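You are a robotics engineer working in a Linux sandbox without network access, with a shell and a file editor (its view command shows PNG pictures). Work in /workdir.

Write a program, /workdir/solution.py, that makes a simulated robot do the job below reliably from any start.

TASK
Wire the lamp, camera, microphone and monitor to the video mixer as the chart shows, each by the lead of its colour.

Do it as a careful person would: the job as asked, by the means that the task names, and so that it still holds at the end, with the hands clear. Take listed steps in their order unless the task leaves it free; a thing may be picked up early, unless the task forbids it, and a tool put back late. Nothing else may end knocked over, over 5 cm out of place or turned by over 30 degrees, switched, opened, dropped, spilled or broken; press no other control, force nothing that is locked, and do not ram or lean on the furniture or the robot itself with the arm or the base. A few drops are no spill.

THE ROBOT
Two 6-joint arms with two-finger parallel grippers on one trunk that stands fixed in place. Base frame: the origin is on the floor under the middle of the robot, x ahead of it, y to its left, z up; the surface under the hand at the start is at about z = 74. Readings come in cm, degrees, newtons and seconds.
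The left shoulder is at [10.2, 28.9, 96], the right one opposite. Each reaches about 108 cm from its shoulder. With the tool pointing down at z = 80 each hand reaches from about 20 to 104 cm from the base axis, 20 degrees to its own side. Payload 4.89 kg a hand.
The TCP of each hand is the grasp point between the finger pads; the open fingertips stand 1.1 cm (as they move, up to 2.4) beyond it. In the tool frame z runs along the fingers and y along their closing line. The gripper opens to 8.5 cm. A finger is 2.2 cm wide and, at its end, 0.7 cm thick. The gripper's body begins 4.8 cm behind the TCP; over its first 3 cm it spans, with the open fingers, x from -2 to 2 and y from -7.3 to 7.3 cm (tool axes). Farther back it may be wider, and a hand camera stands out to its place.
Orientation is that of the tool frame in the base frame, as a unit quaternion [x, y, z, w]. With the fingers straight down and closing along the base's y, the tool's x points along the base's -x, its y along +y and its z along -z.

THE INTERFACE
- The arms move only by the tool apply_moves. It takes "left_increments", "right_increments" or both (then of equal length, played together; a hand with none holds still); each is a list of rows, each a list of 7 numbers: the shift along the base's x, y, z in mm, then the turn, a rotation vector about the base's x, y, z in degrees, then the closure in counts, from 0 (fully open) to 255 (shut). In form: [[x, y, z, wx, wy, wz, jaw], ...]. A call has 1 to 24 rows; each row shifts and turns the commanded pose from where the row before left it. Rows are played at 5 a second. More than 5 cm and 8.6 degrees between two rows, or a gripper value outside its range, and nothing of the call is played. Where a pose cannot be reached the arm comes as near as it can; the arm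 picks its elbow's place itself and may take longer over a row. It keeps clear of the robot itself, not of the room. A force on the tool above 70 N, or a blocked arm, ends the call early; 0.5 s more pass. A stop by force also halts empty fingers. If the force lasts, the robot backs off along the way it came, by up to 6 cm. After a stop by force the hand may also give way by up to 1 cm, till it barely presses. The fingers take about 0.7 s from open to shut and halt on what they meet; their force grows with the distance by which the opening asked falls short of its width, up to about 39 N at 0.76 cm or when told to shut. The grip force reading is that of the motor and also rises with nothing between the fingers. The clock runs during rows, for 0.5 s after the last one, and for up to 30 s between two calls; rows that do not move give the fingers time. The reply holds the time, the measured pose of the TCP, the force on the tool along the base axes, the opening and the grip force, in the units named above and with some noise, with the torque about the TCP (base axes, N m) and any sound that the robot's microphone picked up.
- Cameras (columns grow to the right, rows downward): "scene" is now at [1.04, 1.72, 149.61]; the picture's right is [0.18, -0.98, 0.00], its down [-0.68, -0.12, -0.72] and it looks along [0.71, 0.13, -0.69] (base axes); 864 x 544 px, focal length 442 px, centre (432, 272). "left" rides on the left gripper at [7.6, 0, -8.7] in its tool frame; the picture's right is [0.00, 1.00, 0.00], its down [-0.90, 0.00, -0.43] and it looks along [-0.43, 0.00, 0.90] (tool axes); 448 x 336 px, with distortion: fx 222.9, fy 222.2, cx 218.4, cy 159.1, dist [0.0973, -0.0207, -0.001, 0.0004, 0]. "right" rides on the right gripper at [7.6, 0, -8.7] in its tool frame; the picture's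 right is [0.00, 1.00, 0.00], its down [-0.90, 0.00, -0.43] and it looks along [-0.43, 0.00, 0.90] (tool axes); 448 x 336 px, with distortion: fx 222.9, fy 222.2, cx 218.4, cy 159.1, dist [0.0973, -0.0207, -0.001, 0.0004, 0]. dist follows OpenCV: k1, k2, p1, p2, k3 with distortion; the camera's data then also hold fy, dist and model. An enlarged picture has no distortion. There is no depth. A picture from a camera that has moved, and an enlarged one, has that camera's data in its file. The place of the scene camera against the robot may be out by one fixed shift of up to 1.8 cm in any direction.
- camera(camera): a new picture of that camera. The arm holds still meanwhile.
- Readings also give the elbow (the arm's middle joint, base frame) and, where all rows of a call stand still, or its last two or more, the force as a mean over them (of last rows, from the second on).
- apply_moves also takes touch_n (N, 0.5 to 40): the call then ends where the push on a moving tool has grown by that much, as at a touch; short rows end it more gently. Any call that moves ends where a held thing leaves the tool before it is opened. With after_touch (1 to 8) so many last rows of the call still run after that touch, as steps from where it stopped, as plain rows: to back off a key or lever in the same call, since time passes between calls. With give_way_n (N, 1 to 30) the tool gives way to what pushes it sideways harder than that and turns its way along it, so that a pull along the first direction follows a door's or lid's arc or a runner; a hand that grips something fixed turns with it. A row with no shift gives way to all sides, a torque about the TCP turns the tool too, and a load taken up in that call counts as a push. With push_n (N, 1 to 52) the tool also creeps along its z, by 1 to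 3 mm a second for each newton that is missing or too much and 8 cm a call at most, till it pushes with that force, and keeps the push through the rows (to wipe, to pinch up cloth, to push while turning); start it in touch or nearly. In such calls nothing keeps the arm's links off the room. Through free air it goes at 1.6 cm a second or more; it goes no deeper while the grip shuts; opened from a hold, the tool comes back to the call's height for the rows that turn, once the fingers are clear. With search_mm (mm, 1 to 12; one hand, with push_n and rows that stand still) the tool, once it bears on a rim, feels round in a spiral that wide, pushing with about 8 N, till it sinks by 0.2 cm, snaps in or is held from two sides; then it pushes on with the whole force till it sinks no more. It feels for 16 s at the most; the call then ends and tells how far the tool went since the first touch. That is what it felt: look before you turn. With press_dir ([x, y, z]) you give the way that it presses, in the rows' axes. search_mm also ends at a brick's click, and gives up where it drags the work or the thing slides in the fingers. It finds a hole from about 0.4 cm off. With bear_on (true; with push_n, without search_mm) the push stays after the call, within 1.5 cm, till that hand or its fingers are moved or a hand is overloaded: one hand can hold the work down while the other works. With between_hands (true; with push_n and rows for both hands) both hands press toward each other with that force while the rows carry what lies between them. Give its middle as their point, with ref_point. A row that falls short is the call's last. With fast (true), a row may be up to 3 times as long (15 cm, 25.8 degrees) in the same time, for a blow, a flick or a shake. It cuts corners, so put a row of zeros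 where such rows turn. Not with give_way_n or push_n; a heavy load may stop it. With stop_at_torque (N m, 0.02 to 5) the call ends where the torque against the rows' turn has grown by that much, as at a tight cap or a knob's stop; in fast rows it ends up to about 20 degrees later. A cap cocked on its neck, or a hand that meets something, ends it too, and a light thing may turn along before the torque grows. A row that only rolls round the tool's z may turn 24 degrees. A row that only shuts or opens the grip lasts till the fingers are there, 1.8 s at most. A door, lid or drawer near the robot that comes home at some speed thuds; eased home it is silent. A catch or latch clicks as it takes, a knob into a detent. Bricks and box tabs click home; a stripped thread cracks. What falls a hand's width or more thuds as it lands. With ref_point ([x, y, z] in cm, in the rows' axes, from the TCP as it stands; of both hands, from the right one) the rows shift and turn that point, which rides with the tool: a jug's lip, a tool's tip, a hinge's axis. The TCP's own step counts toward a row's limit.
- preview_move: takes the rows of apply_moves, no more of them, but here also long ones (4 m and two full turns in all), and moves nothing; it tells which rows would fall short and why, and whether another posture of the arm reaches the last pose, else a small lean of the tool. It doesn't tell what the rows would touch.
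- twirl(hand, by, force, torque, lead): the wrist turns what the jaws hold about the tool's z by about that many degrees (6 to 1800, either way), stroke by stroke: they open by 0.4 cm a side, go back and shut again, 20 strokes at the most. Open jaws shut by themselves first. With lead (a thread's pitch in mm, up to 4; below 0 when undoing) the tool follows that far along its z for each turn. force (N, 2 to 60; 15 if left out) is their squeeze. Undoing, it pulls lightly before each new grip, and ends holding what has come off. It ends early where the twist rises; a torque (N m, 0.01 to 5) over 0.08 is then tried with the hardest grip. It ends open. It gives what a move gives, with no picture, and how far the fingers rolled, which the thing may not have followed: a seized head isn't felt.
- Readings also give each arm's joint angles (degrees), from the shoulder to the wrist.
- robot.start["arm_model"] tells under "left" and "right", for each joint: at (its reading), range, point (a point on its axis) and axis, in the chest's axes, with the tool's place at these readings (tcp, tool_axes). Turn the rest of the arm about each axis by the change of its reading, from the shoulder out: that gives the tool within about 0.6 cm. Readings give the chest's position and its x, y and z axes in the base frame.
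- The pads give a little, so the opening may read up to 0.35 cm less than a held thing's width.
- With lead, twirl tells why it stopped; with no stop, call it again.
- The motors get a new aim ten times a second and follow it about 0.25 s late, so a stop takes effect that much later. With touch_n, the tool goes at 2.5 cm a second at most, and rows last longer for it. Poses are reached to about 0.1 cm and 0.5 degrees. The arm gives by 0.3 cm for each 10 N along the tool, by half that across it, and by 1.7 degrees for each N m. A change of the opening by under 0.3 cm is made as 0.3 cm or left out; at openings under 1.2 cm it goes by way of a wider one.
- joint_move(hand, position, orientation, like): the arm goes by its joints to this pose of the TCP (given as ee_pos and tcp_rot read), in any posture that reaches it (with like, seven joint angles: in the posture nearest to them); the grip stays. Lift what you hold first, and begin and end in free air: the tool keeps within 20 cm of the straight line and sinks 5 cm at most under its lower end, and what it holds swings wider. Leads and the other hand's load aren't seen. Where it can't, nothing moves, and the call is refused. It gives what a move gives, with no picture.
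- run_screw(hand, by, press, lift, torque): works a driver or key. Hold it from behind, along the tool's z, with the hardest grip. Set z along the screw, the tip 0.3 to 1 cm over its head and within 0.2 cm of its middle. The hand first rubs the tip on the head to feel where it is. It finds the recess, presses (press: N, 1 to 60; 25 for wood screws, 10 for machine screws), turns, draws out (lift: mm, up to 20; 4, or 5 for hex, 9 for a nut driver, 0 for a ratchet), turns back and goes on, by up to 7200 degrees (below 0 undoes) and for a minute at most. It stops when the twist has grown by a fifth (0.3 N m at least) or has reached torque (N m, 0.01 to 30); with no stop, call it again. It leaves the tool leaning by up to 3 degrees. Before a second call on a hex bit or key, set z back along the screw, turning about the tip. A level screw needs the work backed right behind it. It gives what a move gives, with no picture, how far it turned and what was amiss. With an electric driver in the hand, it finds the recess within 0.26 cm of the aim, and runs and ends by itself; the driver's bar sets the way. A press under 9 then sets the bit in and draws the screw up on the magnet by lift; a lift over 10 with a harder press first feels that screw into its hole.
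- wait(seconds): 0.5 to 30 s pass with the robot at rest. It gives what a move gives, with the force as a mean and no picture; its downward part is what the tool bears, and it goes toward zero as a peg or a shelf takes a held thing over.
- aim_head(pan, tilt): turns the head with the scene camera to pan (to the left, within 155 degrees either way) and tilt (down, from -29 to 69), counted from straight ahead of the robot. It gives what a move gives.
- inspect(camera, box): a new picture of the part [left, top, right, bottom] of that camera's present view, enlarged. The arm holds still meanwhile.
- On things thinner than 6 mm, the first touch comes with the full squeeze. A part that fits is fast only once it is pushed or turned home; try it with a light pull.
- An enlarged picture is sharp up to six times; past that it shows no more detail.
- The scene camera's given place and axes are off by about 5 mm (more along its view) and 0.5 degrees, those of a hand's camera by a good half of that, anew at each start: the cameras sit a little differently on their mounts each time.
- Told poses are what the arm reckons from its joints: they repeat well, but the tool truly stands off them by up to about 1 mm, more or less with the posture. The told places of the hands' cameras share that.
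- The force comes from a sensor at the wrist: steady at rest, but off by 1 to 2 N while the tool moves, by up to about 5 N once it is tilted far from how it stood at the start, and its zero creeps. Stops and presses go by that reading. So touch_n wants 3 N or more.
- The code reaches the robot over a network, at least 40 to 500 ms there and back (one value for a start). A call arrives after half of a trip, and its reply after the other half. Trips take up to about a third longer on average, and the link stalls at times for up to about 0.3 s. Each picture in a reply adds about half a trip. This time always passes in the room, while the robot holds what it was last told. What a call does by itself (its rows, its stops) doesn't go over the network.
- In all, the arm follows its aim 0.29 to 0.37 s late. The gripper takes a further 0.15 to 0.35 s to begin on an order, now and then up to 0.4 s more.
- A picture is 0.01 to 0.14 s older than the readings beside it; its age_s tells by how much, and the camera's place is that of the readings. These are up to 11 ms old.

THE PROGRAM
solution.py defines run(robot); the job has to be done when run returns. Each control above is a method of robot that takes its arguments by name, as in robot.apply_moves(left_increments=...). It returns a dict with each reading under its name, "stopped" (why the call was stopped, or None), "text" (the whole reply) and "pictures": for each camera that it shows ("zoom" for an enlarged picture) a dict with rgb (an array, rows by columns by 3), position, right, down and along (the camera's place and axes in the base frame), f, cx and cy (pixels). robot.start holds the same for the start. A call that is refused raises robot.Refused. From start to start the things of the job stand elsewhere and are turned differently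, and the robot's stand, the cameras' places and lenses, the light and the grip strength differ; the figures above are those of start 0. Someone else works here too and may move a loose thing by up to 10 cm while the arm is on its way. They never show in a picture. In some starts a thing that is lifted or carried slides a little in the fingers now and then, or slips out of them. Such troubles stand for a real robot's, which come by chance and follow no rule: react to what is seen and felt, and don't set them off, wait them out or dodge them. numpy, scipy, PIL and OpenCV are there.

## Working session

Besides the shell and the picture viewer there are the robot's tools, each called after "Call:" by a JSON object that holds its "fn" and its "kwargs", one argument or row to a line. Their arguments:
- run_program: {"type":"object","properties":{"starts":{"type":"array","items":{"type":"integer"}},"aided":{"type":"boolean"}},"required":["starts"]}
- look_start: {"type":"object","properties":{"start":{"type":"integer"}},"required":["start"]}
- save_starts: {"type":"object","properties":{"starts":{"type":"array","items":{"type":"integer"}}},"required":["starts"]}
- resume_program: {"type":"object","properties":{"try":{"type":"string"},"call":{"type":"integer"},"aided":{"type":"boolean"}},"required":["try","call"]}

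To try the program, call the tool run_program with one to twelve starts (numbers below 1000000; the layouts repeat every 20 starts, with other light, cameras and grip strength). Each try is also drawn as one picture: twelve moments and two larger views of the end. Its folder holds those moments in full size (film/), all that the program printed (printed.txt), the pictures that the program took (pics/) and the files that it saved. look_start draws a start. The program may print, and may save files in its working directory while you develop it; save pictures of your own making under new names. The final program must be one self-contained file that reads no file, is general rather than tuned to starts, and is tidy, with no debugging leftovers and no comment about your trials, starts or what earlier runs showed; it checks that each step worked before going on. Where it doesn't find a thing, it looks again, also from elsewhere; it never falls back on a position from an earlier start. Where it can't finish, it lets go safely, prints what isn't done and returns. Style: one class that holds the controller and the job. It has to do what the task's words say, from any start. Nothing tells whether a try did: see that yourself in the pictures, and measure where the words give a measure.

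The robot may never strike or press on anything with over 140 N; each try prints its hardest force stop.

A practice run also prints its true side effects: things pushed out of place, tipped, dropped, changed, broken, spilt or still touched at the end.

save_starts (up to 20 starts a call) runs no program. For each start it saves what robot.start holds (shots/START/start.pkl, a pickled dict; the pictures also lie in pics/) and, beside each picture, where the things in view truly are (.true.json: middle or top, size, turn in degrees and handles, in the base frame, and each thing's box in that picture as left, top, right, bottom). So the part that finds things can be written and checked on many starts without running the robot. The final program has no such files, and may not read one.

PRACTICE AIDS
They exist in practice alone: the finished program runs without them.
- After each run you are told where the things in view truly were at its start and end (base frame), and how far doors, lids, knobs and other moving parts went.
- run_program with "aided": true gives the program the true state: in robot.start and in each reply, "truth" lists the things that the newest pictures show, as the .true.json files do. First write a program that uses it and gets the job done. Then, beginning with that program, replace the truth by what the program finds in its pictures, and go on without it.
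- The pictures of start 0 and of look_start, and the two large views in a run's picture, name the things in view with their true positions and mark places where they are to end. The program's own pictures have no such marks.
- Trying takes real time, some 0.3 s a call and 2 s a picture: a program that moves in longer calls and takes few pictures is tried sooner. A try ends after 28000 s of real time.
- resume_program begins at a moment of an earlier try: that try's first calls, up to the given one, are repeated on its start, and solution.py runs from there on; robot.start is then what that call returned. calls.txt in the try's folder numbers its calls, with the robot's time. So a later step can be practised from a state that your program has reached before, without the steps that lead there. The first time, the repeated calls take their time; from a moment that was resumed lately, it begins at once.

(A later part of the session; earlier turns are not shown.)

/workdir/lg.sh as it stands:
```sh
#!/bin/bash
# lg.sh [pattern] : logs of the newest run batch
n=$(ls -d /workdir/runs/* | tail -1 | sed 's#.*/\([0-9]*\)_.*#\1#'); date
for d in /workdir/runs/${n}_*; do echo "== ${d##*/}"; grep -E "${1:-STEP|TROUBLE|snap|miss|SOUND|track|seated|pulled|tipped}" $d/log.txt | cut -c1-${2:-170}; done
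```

```bash
cd /workdir; ./lg.sh 'STEP (free|shift)|TROU|SOUND|track|pulled F|tipped MIX' 130
```

```text
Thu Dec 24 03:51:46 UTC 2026
== 022_start320
32 t66 STEP free CAMERA [77.91 25.41 74.61 201.37 0] <right True -48 0.20> ((CAMERA, 0, 5))
61 t146 STEP free LAMP [79.13 46.65 74.61 158.23 0] <left True -20 0.20> ((CAMERA, 40, 50))
186 t445 track CAMERA 0.18 [1.78 3.74 0 -21.07]
== 022_start321
38 t59 STEP free CAMERA [64.96 8.35 74.57 170.68 0] <right True -20 0.20> ((MIXER, 0, 20), (CAMERA, 0, 5))
54 t102 tipped MIXER [-11.8 5 40.7]
== 022_start323
32 t54 STEP free LAMP [63.82 33.6 74.59 173.19 0] <right True -20 0.20> ((LAMP, 0, 5))
42 t82 TROUBLE no clear way for the left hand
51 t98 STEP free LAMP [63.77 33.6 74.59 172.79 0] <right True -20 0.20> ((LAMP, 0, 5))
61 t123 TROUBLE no clear way for the left hand
70 t140 STEP free LAMP [63.74 33.64 74.59 172.8 0] <right True -35 0.20> ((LAMP, 0, 20))
219 t443 STEP shift MONITOR [63.99 -8.09 74.59 162.84 0] <right True 0 0.20> [55.99 -8.09 77.59 0 0 0]
== 022_start324
32 t50 STEP free CAMERA [66.44 8.1 74.61 179.33 0] <right True -35 0.20> ((MIXER, 0, 20), (CAMERA, 0, 20))
47 t89 tipped MIXER [-12.2 5 38.8]
49 t95 pulled False [4.6 3 -0.6] [53.85 8.11 77.21 -0.08 35 0]
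52 t100 TROUBLE the left hand fell short
61 t118 STEP free CAMERA [65.62 7.83 74.61 160.21 0] <right True -35 0.20> ((CAMERA, 0, 5))
158 t302 STEP shift MONITOR [70.71 -14.44 74.61 181.99 0] <right True 0 0.20> [56.71 -14.44 77.61 0 0 0]
== 022_start327
32 t49 STEP free MIC [68.23 -1.12 74.65 181.05 0] <left True -20 0.20> ((MIXER, 0, 8), (MIC, 0, 20))
48 t88 tipped MIXER [-16.4 -3.7 39.7]
284 t458 TROUBLE the plug did not go in
354 t552 TROUBLE the plug did not go in
392 t612 track LAMP 0.31 [0.42 -1.45 0 9.25]
396 t622 TROUBLE the yellow plug is not where it was seen
403 t636 TROUBLE the yellow plug is not where it was seen
410 t650 TROUBLE the yellow plug is not where it was seen
417 t664 TROUBLE the yellow plug is not where it was seen
== 022_start329
149 t252 STEP shift LAMP [70.23 40.39 74.54 144.99 0] <left True 0 0.20> [59.23 40.39 77.54 0 0 0]
208 t347 STEP shift MIC [62.88 -11.8 74.54 189.44 0] <right True 0 0.20> [57.88 -11.8 77.54 0 0 0]
== 022_start331
== 022_start334
32 t51 STEP free MONITOR [67.15 -18.94 74.58 173.92 0] <left True -35 0.20> ((MONITOR, 0, 20))
84 t157 TROUBLE the plug did not go in
94 t177 track MIC 0.79 [0.87 0.11 0 0]
258 t465 track MIC 0.56 [0 0 0 0]
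280 t501 track MIC 0.55 [0 0 0 0]
```

```bash
cd /workdir; grep "search MON" runs/022_start331/log.txt; awk '$1>225 && $1<400' runs/022_start327/log.txt | grep -E "STEP|pick|held|slide|socket|miss|snap" | cut -c1-140 | awk '!/miss/ || NR%3==0'; echo;  awk '$1>55 && $1<125' runs/022_start334/log.txt | grep -E "STEP|sight|pick|held|slide|socket|miss|snap" | cut -c1-160; echo; awk '$1>155 && $1<187' runs/022_start320/log.txt | grep -E "STEP|sight|snap|miss" | cut -c1-160; awk '$1>160 && $1<186' runs/022_start320/moves.txt | sed 's/dev.*F/F/' | awk 'NR<8 || NR>12'
```

```text
6 t6 search MONITOR [71.49 1.77 77 -0.04] 0.55
11 t6 search MONITOR [82.14 -27.48 77 -0.61] 0.59
16 t6 search MONITOR [102.13 60.96 77 -2.61] 0.60
21 t6 search MONITOR [70.92 0.69 77 -1.39] 0.54
227 t390 pick MIC <right True 28 0.15> [63.5 -12.52 74.65 190.57 0] [-0.26 0.03 0 1.72 0] 0.60
230 t393 held 1.18 [-0.04 -0.01 0 0 0] 0.45 [-0.02 0 2.44] [-1.5 0.6 0.9]
232 t397 slide [-0.04 0 0 0 0] 0.38
233 t397 socket MIC True [0.28 0 0] 0.95
240 t407 miss 0.13:8 0.15:11 [-0.4 -0.1 11] [0 0 0]
268 t437 miss 0.35:3 0.48:5 0.54:8 0.61:11 0.78:11 0.80:16 0.82:20 0.83:24 0.84:27 0.86:31 [-0.7 0.6 30.8] [0.01 -0.05 0]
280 t453 miss 0.12:7 0.14:11 [-2.5 -1.1 11.1] [0 0 0]
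292 t472 STEP connect MIC True [65.13 -12 74.65 207.92 0] <left True 34 0.15>
296 t482 pick MIC <left True 34 0.15> [64.41 -11.91 74.65 221.1 0] [-0.72 0.09 0 13.19 0] 0.34
299 t486 held 1.26 [0.02 0.02 0 0 0] 0.46 [-0.15 0 2.54] [-0.2 -1.6 0.2]
301 t490 slide [-0.03 0 0 0 0] 0.45
302 t490 socket MIC True [0.16 -0 0] 0.93
316 t508 miss 0.30:5 0.31:7 0.33:12 [-1.3 1.8 11.9] [-0.01 -0.01 0]
331 t525 miss 0.26:4 0.29:9 0.31:12 [-0.9 2 11.9] [-0.02 0.05 0]
353 t550 miss 0.47:5 0.48:3 0.49:8 0.51:11 0.53:14 0.57:17 0.60:20 0.63:24 0.72:28 0.77:30 [-2.3 0.6 29.7] [-0.14 0.1 0]
362 t567 STEP connect CAMERA True [64.67 30.4 74.65 177.44 0] <left True 28 0.15>
366 t577 pick CAMERA <left True 28 0.15> [64.58 30.37 74.65 177.54 0] [-0.09 -0.03 0 0.11 0] 0.62
369 t581 held 2.11 [-0.04 0 0 0 0] 0.39 [0.04 0 2.48] [-0.6 -0.9 -0.2]
371 t586 slide [-0.03 0 0 0 0] 0.33
372 t586 socket CAMERA True [0.32 -0 0] 0.80
375 t590 miss 0.14:7 0.16:10 [-3.5 0.6 10] [0 0 0]
386 t603 snap 0.28:5 0.34:8 0.49:10 0.54:12 0.64:15 1.02:12 [0.3 -0.1 12.4] [-0.08 -0.03 0]
392 t612 STEP connect MIC True [67.31 -10.16 74.65 230.92 0] <right True 34 0.15>
396 t622 pick MIC <right True 34 0.15> [66.43 -10.03 74.65 247.29 0] [-0.88 0.13 0 16.37 0] 0.25
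399 t627 STEP connect MIC True [67.3 -10.15 74.65 230.64 0] <right True 34 0.15>

60 t113 STEP connect MIC False [68.59 -0.65 74.58 167.96 0] <right False 20 0.15>
62 t122 sight MIC [80.04 -11.34 76.98 -0.42] [0.01 -0.02 0 0.24] 0.86
65 t130 pick MIC <right False 20 0.15> [68.44 -0.64 74.58 167.84 0] [-0.14 0 0 -0.12 0] 0.49
68 t134 held 1.20 [-0.04 0.01 0 0 0] 0.37 [0.12 -0 2.35] [0.2 -0.7 -1.2]
71 t142 slide [0.01 0 0.01 0 0] 0.34
72 t142 socket MIC False [0 0 -0.04] 0.67
83 t155 miss 0.37:1 0.57:5 0.85:3 0.92:7 1.03:12 1.10:16 1.28:17 1.54:17 1.72:16 2.18:9 [-8.8 0.8 1.6] [-0 -0.11 -0.11]
94 t177 STEP connect MIC False [68.9 -0.72 74.58 138.41 0] <right False 20 0.15>
96 t185 sight MIC [80.93 -11.27 76.98 -0.76] [0.02 -0.05 0 -0.34] 0.88
98 t191 pick MIC <right False 20 0.15> [68.76 -0.69 74.58 138.51 0] [-0.14 0.03 0 0.09 0] 0.49
101 t195 held 1.20 [0.03 -0.03 0 0 0] 0.31 [0.19 -0 2.33] [0.8 -2.1 -0.1]
104 t202 slide [0 0 -0 0 0] 0.29
105 t202 socket MIC False [-0 -0.04 -0.04] 0.64
113 t212 snap 0.43:3 0.70:1 0.81:4 0.93:8 1.02:11 1.27:12 1.66:7 [-7.2 0.3 2.6] [-0 -0.05 -0.11]
119 t221 STEP connect LAMP False [65.37 31.04 74.58 203.12 0] <left False 20 0.15>
121 t229 sight LAMP [77.73 36.7 76.98 6.23] [-0.01 -0.01 0 -0.39] 0.85
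124 t236 pick LAMP <left False 20 0.15> [65.29 31 74.58 203.28 0] [-0.08 -0.05 0 0.16 0] 0.46

157 t382 snap 0.27:6 0.43:9 0.55:13 0.96:9 [-8.6 0.4 1.2] [0 0 -0.05]
163 t393 STEP connect LAMP False [72.65 31.58 74.61 186.63 0] <left False 12 0.15>
165 t401 sight LAMP [93.16 42.26 77.01 17.89] [-0.02 -0.04 0 0.05] 0.86
180 t434 snap 0.40:4 0.47:12 0.63:14 1.02:9 [-9.1 -0.7 2.4] [-0.01 0.02 -0.06]
186 t445 STEP connect MONITOR True [72.7 -6.74 74.61 491.7 0] <right True 34 0.15>
161 r [38 -56 103 0 0 0] F [1 0 1]
164 l [86.9 42.4 85 2.8 20 0] F [-1 -0 0]
167 l [73.2 31.6 81.7 -167.5 12 0] F [-0 -0 1]
169 l [73.4 31.7 76.7 -167.5 12 0] F [0 -0 1]
170 l [73.4 31.7 76.7 -167.5 12 0] F [0 -0 1]
173 l [88.2 40.7 79.2 17.9 12.2 0] F [-2 0 0]
176 l [89.9 41.2 79.2 17.9 12.2 0] F [-6 2 4]
182 l [91.2 41.6 79.1 17.9 12.2 0] F [-2 1 -0]
183 l [90.2 41.3 84 17.9 12.2 0] F [-1 -0 1]
184 l [38 58 103 0 0 0] F [-0 -1 1]
```

```bash
cd /workdir && ls && wc -l src/*.py && ls runs | tail -12
```

```text
an.py
build.py
dev.py
e1.py
e2.py
e3.py
ed.py
last.sh
lg.sh
lib.py
mktruth.py
mont.py
my
pics
plan.py
pz.py
runs
shots
solution.py
src
start0
t1.py
t2.py
t3.py
t4.py
t5.py
t6.py
t7.py
truth.pkl
x1.py
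xlib.py
   62 src/a_geometry.py
  172 src/b_plates.py
  111 src/c_solids.py
   47 src/d_kit.py
  108 src/e_arm.py
  442 src/f_job.py
  360 src/g_act.py
 1302 total
019_start307
019_start309
020_start309
021_start307
022_start320
022_start321
022_start323
022_start324
022_start327
022_start329
022_start331
022_start334
```

```bash
cd /workdir && cat src/g_act.py
```

```text
    # ------------------------------------------------------------ taking up and putting down plugs

    def crowded(self, word, plug):
        """Whether a cable lies on a plug or where the fingers would come down."""
        lead, kind = self.leads[word], self.things[word].plug
        patch = np.array(list(product(np.arange(-1.2, 1.5, 0.2), np.linspace(-1, 1, 21) * (kind.width / 2 + 1.1), [0])))
        cells = self.cells(plug[:3] + patch @ plug_axes(plug).T)
        body = [slide_to_height(self.cameras["scene"], corner, self.table + 0.3)
                for corner in np.vstack(kind.solids[:2]) @ plug_axes(plug).T + plug[:3]]
        hull = cv2.convexHull(np.float32(self.cells(body)))
        beside = np.array([cv2.pointPolygonTest(hull, tuple(cell), True) * self.GRID_CELL < -0.25 for cell in cells])
        return np.sum((sample(lead.others, cells) > 0.4) | (beside & (sample(lead.map, cells) > 0.4))) > 5

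    def grip_gap(self, grip, plug):
        pose = grip_pose(grip, plug, self.table)
        return self.clearance(grip.hand, [pose, shifted(pose, 5 * UP)], 3, enough=0)

    def pick(self, word, plug, grip):
        """Grips a plug and notes how it sits in the hand."""
        hand, kind, colour = grip.hand, self.things[word].plug, self.colours[word]
        self.travel(hand, shifted(grip_pose(grip, plug, self.table), 5 * UP), kind.width + 0.8)
        seen, score = fit_plug([self.look(hand, plug[:3], 10)], colour, kind, plug, (0.3, 0.3, 0, 8, 0), (10, 4, 1.5))
        self.note('pick', word, grip, seen, seen - plug, score)  #DEV
        if score < 0.3 or abs(seen[3] - plug[3]) > 25:
            raise RuntimeError(f"the {colour} plug is not where it was seen")
        pose = grip_pose(grip, seen, self.table)
        if abs(pose[3] - self.aim[hand][3]) > 90:
            pose[3] = self.aim[hand][3]
        self.held[hand] = hold = Record(word=word, taken_at=pose)
        self.move(hand, shifted(pose, 2.5 * UP), pose, pace=1.0, rest=1)
        width = self.set_jaw(hand, 0)
        if abs(width - kind.width) > 0.15:
            raise RuntimeError(f"the fingers closed to {width} cm on the {colour} plug")
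        view = self.look(hand, seen[:3], 7)
        position, axes = view.tool
        seen[:3] -= axes[:, 1] * ((seen[:3] - position) @ axes[:, 1])
        seen[3] = bearing(axes[:, 1]) + (90 if grip.toward_tip else -90)
        lying, score = fit_plug([view], colour, kind, seen, [[*0.1 * heading(seen[3]), 0, 0]], (5, 2))
        hold.place, hold.axes = (lying[:3] - position) @ axes, axes.T @ plug_axes(lying)
        hold.seen = self.fit_held(hold, view, np.zeros(5))[0]
        self.note('held', width, lying - seen, score, hold.place, self.force(hand))  #DEV

    def fit_held(self, hold, view, start):
        """How a held plug appears to lie, in the frame that it had when it was gripped."""
        view = reframed(reframed(view, *view.tool), hold.place, hold.axes)
        across = unit(np.cross(view.position, (0, 1, 0)))
        return fit_plug([view], self.colours[hold.word], self.things[hold.word].plug, start,
                        [[*0.2 * across, 0, 0]], (12, 5, 2))

    def held_plug(self, hand):
        """The middle and the direction of the held plug in the tool frame, allowing for any slide."""
        hold, pose = self.held[hand], self.aim[hand]
        if abs(self.reading[hand + "_grip_width"] - self.things[hold.word].plug.width) > 0.2:
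            raise RuntimeError("the plug has slipped out of the fingers")
        view = self.look(hand, pose[:3] + tool_axes(pose) @ hold.place, 7)
        seen, score = self.fit_held(hold, view, hold.seen)
        slide = seen - hold.seen
        self.note('slide', slide, score)  #DEV
        if length(slide) > 0.5 or score < 0.1:
            raise RuntimeError("the plug has slid in the fingers")
        return hold.place + hold.axes @ slide[:3], hold.axes[:, 0]

    def carry(self, hand, goal, height):
        """Lifts the held plug and takes it to goal."""
        start = shifted(self.aim[hand], UP * max(0, self.table + height - self.aim[hand][2]))
        way = self.route(hand, start, goal, 2, (0, 10, 14))
        if way is None:
            raise RuntimeError(f"no clear way for the {hand} hand with the plug")
        self.move(hand, start, *way, pace=2.0, rest=1)

    def put_down(self, hand, pose):
        """Lowers the held plug to the table at pose and lets it go."""
        self.move(hand, shifted(pose, UP), pace=1.5)
        self.move(hand, shifted(pose, 0.05 * UP), pace=0.3, touch_n=6)
        self.let_go(hand, UP)

    def let_go(self, hand, away):
        self.set_jaw(hand, self.things[self.held[hand].word].plug.width + 1.2)
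        self.held[hand] = None
        self.move(hand, shifted(self.aim[hand], 5 * away), pace=1.0)

    # ------------------------------------------------------------ plugging in

    def mouth_pose(self, word, in_mixer, middle, direction):
        """The hand's pose that has a plug, given in the tool frame, with its tip at the socket's mouth."""
        yaw = self.poses["MIXER" if in_mixer else word][3]
        lean = wrap(-90 * in_mixer - np.degrees(np.arctan2(-direction[2], -direction[0])))
        pose = np.array([*self.socket(word, in_mixer)[0], yaw, lean, 0])
        return shifted(pose, -tool_axes(pose) @ (middle + direction * (BODY_LENGTH / 2 + self.things[word].plug.tip)))

    def plugging_grips(self, word, in_mixer, plug):
        """The grips with which a plug can be both taken up and put into its socket."""
        place, inward = self.socket(word, in_mixer)
        for hand in self.hands_for((place + plug[:3]) / 2):
            for lean in (34, 40, 28) if in_mixer else (20, 12, 4):
                grip = Record(hand=hand, toward_tip=in_mixer, lean=lean, floor=0.15)
                pose = grip_pose(grip, plug, self.table)
                axes = tool_axes(pose)
                mouth = self.mouth_pose(word, in_mixer, (plug[:3] - pose[:3]) @ axes, heading(plug[3]) @ axes)
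                if self.grip_gap(grip, plug) > 0.9 and self.clearance(hand, [shifted(mouth, inward)], 2) > 0:
                    yield grip
                    break

    def find_socket(self, hand, word, in_mixer):
        """From the hand that holds the plug before it: by how much a socket is off its expected place."""
        name = "MIXER" if in_mixer else word
        pose = np.append(self.socket(word, in_mixer)[0], self.poses[name][3])
        view = self.look(hand, pose[:3], 7)
        marks = (socket_mark(self.things[word].plug),)
        likeness, place = match_marks(view, self.things[name], marks, pose, 0.04, 1.0)
        ray, shift = unit(place - view.position), place - pose[:3]
        self.note('socket', word, in_mixer, shift, likeness)  #DEV
        if likeness < 0.45:
            raise RuntimeError(f"the socket of the {name} is not where it was seen")
        return shift - ray * (shift @ ray)

    def push_in(self, hand, mouth, inward, tip):
        """Pushes the plug from mouth till it snaps home, feeling around if it meets the rim."""
        across = tool_axes(mouth)[:, 1]
        for a, b in ((0, 0), (0, 2), (0, -2), (0, 4), (0, -4), (1.6, 0), (-1.6, 0), (0, 6), (0, -6)):
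            start = shifted(mouth, 0.1 * (a * across + b * np.cross(inward, across)))
            self.move(hand, shifted(start, -0.4 * inward), pace=0.8, rest=2)
            self.note('try', a, b)  #DEV
            if self.push(hand, start, inward, tip):
                return
            sunk = (self.measured(hand)[0] - start[:3]) @ inward
            self.move(hand, shifted(start, -0.4 * inward), pace=0.8, rest=1)
            if sunk > tip:
                break
        raise RuntimeError("the plug did not go in")

    def push(self, hand, start, inward, tip):
        """One push, giving way sideways but bearing down a little so that the thing stays put; True at the snap."""
        free, sunk, aside, self.sounds = self.force(hand), -0.4, np.zeros(3), []
        trace = []  #DEV
        for depth in np.arange(0.5, tip + 1.8, 0.22):
            self.move(hand, shifted(start, depth * inward + aside), pace=0.3, pressing=True)
            felt = self.force(hand) - free
            push = -felt @ inward
            before, sunk = sunk, (self.measured(hand)[0] - start[:3]) @ inward
            trace.append(f'{sunk:.2f}:{push:.0f}')  #DEV
            if any("snap" in sound for sound in self.sounds):
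                self.note('snap', *trace, felt, aside)  #DEV
                self.move(hand, shifted(self.aim[hand], -inward * max(0, push - 2) / STIFFNESS), pressing=True)
                return True
            on_rim = sunk < 0.2 or (sunk < 0.45 and sunk - before < 0.03)
            if push > (8 if on_rim else 28) or sunk > tip + 0.35:
                break
            if not on_rim:
                sideways = felt - 3 * UP
                aside += np.clip((sideways - inward * (sideways @ inward)) / 60, -0.08, 0.08)
        self.note('miss', *trace, felt, aside)  #DEV
        return False

    def connect(self, word, in_mixer, plug, grip):
        """Takes a loose plug to its socket in the device or the mixer."""
        hand, self.shifts[word] = grip.hand, 0
        self.sight(hand, "MIXER" if in_mixer else word)
        self.pick(word, plug, grip)
        hold, inward = self.held[hand], self.socket(word, in_mixer)[1]
        mouth = self.mouth_pose(word, in_mixer, hold.place, hold.axes[:, 0])
        self.carry(hand, shifted(mouth, -2.2 * inward), 6)
        mouth = self.mouth_pose(word, in_mixer, *self.held_plug(hand))
        mouth = shifted(mouth, self.find_socket(hand, word, in_mixer))
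        self.push_in(hand, mouth, inward, self.things[word].plug.tip)
        self.home.add((word, in_mixer))
        self.let_go(hand, -tool_axes(mouth)[:, 2])

    def plan_connections(self, word, in_mixer):
        """The ways to plug in one end of a lead as it lies, with their costs."""
        lead, place = self.leads[word], self.socket(word, in_mixer)[0]
        for plug, other, uncovered in zip(lead.plugs, lead.plugs[::-1], lead.uncovered):
            crowded = self.crowded(word, plug)
            if crowded and self.shifts[word] < 2:
                continue
            for rank, grip in enumerate(self.plugging_grips(word, in_mixer, plug)):
                loops = grip_pose(grip, plug, self.table)[3] * (other[1] - plug[1]) > 0
                cost = (0.5 * rank + 0.6 * loops + 0.05 * length(plug[:3] - place) + 0.08 * max(0, 22 - uncovered)
                        + 0.25 * max(0, 11 - self.cell_value(self.room, other)) + 3 * crowded)
                yield cost + self.whim(word), partial(self.connect, word, in_mixer, plug, grip)

    def whim(self, word):
        """A random cost that grows with a lead's setbacks, so that a failed choice is not made for ever."""
        return self.dice.uniform(0, self.setbacks[word])

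    # ------------------------------------------------------------ laying a plug ready

    def dragging_grips(self, word, plug, leans):
        """The grips with which a plug can be pulled over the table."""
        floor = 0.5 if self.crowded(word, plug) else 0.2
        for toward_tip, lean, hand in product((True, False), leans, self.hands_for(plug)):
            grip = Record(hand=hand, toward_tip=toward_tip, lean=lean, floor=floor)
            if self.grip_gap(grip, plug) > 0.6:
                yield grip

    def plan_shifts(self, word, in_mixer):
        """The best way, if any, to drag a plug to where it can be taken up for its socket, with its cost."""
        lead, options = self.leads[word], []
        clear = ndimage.distance_transform_edt(lead.others < 0.4) * self.GRID_CELL
        anchors = [self.socket(word, end)[0] for end in (False, True) if (word, end) in self.home]
        for plug in lead.plugs:
            penalty = 3 * self.crowded(word, plug) + self.whim(word)
            for distance, direction in product((5, 8, 11, 14, 18, 23), range(80, 281, 20)):
                spot = np.array([*(plug[:3] + distance * heading(direction)), direction, 0])
                room, gap = self.cell_value(self.room, spot), self.cell_value(clear, spot)
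                if room > 3 and all(length(spot[:3] - anchor) < self.LEAD_SPAN for anchor in anchors):
                    cost = (0.05 * distance + abs(direction - 180) / 60 + abs(wrap(direction - plug[3])) / 80
                            - min(gap, 4.5) - 0.4 * min(room, 6) + 0.25 * max(self.depth_behind_fronts(spot), -18))
                    options.append((cost + penalty + 0.3 * self.whim(word), plug, spot))
        grips = {id(plug): list(self.dragging_grips(word, plug, (0, -20, 20, -35, 35))) for plug in lead.plugs}
        for cost, plug, spot in sorted(options, key=lambda option: option[0]):
            if grips[id(plug)] and any(self.plugging_grips(word, in_mixer, shifted(spot, (1.5, 0, 0)))):
                for grip in grips[id(plug)]:
                    way = [shifted(grip_pose(grip, end, self.table), UP) for end in (plug, spot)]
                    if abs(way[0][3] - way[1][3]) < 200 and self.clearance(grip.hand, way, 2) > 0.6:
                        return [(cost, partial(self.shift, word, plug, grip, way[1]))]
        return []

    def shift(self, word, plug, grip, goal):
        self.shifts[word] += 1
        self.pick(word, plug, grip)
        self.move(grip.hand, shifted(self.aim[grip.hand], 0.5 * UP), goal, pace=1.5)
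        self.put_down(grip.hand, shifted(goal, -UP))

    # ------------------------------------------------------------ freeing a pinned lead

    def tipping_poses(self, name, turn, lean):
        """The hand's way to rock a thing back: clear of it, about to touch, pressing, and at the stroke's end."""
        axes = about_z(self.poses[name][3])
        place, press, stroke = self.things[name].tipping @ axes.T
        pose = np.array([*(self.poses[name][:3] + place), self.poses[name][3] + turn, lean, 0])
        pose = shifted(pose, -fingertip(pose, press))
        return [shifted(pose, shift) for shift in (-3 * unit(press), -0.6 * unit(press), press, press + stroke)]

    def plan_freeings(self, word):
        """The ways for one hand to pull a lead out while the other rocks what stands on it, with their costs."""
        lead = self.leads[word]
        for plug in lead.plugs:
            names = sorted(lead.pinned_by, key=lambda name: abs(self.poses[name][1] - plug[1])
                           - self.things[name].boxes[0, 1, 1])
            for grip in self.dragging_grips(word, plug, (-20, -35, -48, 0, 30)):
                pose = grip_pose(grip, plug, self.table)
                goal = grip_pose(grip, np.array([plug[0] - 18, *plug[1:3], 180, 0]), self.table)
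                if abs(goal[3] - pose[3]) > 150 or self.clearance(grip.hand, [pose, goal], 2) < 0.5:
                    continue
                balls = arm_balls(grip.hand, pose, 2)[0]
                merits, stances = zip(*(self.tipping_stance(OTHER[grip.hand], name, balls) for name in names))
                if all(stances):
                    cost = (2 * self.crowded(word, plug) + (not grip.toward_tip) + 0.02 * abs(grip.lean + 20)
                            - min(merits) - 0.05 * self.depth_behind_fronts(plug))
                    yield cost + self.whim(word), partial(self.free, word, plug, grip, stances)

    def tipping_stance(self, hand, name, others):
        """The best way to hold the hand that rocks a thing, clear of the other arm's balls, and its merit."""
        best = -np.inf, None
        for turn, lean in product((0, -20, 20, -40, 40, -60, 60), (20, 8, 32) if name == "MIXER" else (20, 5, 35, 50, 65)):
            poses = self.tipping_poses(name, turn, lean)
            if arm_balls(hand, poses[-1], 0) is not None and self.clearance(hand, poses[:2], 0) > 0.3:
                gap = ball_gap(arm_balls(hand, poses[0], 0)[0], others) - 2.5
                merit = min(gap, 3.0) - 0.02 * abs(turn) - 0.02 * abs(lean - 20)
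                if gap > 0 and merit > best[0]:
                    best = merit, (name, turn, lean)
        return best

    def free(self, word, plug, grip, stances):
        """Draws a lead out from under the things on it, rocking each back in turn."""
        hand, helper = grip.hand, OTHER[grip.hand]
        self.freeings[word] += 1
        for name, *_ in stances:
            self.sight(helper, name)
        self.park(helper)
        self.pick(word, plug, grip)
        self.move(hand, shifted(self.aim[hand], 0.4 * UP))
        for count, (name, *stance) in enumerate(stances):
            clear, near, pressing, tipped = self.tipping_poses(name, *stance)
            self.travel(helper, clear, 0)
            self.move(helper, near, pace=1.0)
            self.move(helper, pressing, pace=0.3, pressing=True)
            self.note('pressing', name, self.force(helper))  #DEV
            self.move(helper, tipped, pace=0.3, pressing=True)
            self.note('tipped', name, self.force(helper))  #DEV
            self.look('scene', self.poses[name][:3], 50)  #DEV
            spot = np.array([plug[0] - 16 - 8 * count + 4 * (len(stances) - 1), *plug[1:3], 180, 0])
            try:
                came = self.move(hand, shifted(grip_pose(grip, spot, self.table), 0.4 * UP), pace=1.0, touch_n=9)
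                self.note('pulled', came, self.force(hand), self.aim[hand])  #DEV
                self.look('scene', self.poses[name][:3], 50)  #DEV
                self.move(hand, shifted(self.aim[hand], (0.5 if came else 2, 0, 0)))
            finally:
                self.move(helper, pressing, near, pace=0.3)
                self.move(helper, clear)
            if not came:
                break
        self.park(helper)
        back = next(b for b in range(13) if b == 12 or self.cell_value(self.room, self.aim[hand][:3] + (b, 0, 0)) > 4)
        self.put_down(hand, shifted(self.aim[hand], (back, 0, -0.4)))

    # ------------------------------------------------------------ the whole job

    def next_step(self):
        """Pinned leads are freed first; then come the devices, the mixer's far leads and its near ones."""
        words = sorted((word for word in self.colours if self.setbacks[word] < self.PATIENCE),
                       key=lambda word: abs(self.ports[word]))
        pinned = [word for word in words if self.leads[word].pinned_by and self.freeings[word] < 4]
        loose = [word for word in words if word not in pinned]
        stages = [(self.plan_freeings, pinned)]
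        for in_mixer, group in ((False, loose), (False, pinned), (True, words[2:]), (True, words[:2])):
            waiting = [word for word in group if (word, in_mixer) not in self.home]
            stages += [(partial(plan, in_mixer=in_mixer), waiting) for plan in (self.plan_connections, self.plan_shifts)]
        for plan, group in stages:
            options = [(cost + 0.15 * abs(self.ports[word]), action) for word in group for cost, action in plan(word)]
            if options:
                return min(options, key=lambda option: option[0])[1]
        return None

    def recover(self):
        """Lays whatever a hand holds back on the table."""
        for hand, hold in self.held.items():
            if hold is None:
                continue
            with suppress(RuntimeError):
                self.park(OTHER[hand])
            with suppress(RuntimeError):
                if self.reading[hand + "_grip_width"] > 0.3 and length(self.aim[hand] - hold.taken_at) > 0.1:
                    self.carry(hand, shifted(hold.taken_at, 3 * UP), 0)
                    self.put_down(hand, hold.taken_at)
            if self.held[hand]:
                self.let_go(hand, UP)

    def work(self):
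        self.get_bearings()
        for _ in range(self.MOST_STEPS):
            self.checkpoint()  #DEV
            self.survey()
            action = self.next_step()
            if action is None:
                return
            self.note('STEP', action.func.__name__, *action.args)  #DEV
            try:
                action()
            except RuntimeError as trouble:
                word = action.args[0]
                print(f"{word} lead: {trouble}")
                self.note('TROUBLE', trouble)  #DEV
                self.setbacks[word] += 1
                self.recover()

    def run(self):
        try:
            self.work()
        except (RuntimeError, self.robot.Refused) as trouble:
            print(f"Stopped: {trouble}")
        missing = [f"{device.word} lead at the {'mixer' if in_mixer else 'device'}"
                   for device in DEVICES for in_mixer in (False, True) if (device.word, in_mixer) not in self.home]
        print("Not plugged in: " + ", ".join(missing) if missing else "All four leads are plugged in.")


def run(robot):
    Wiring(robot).run()
```

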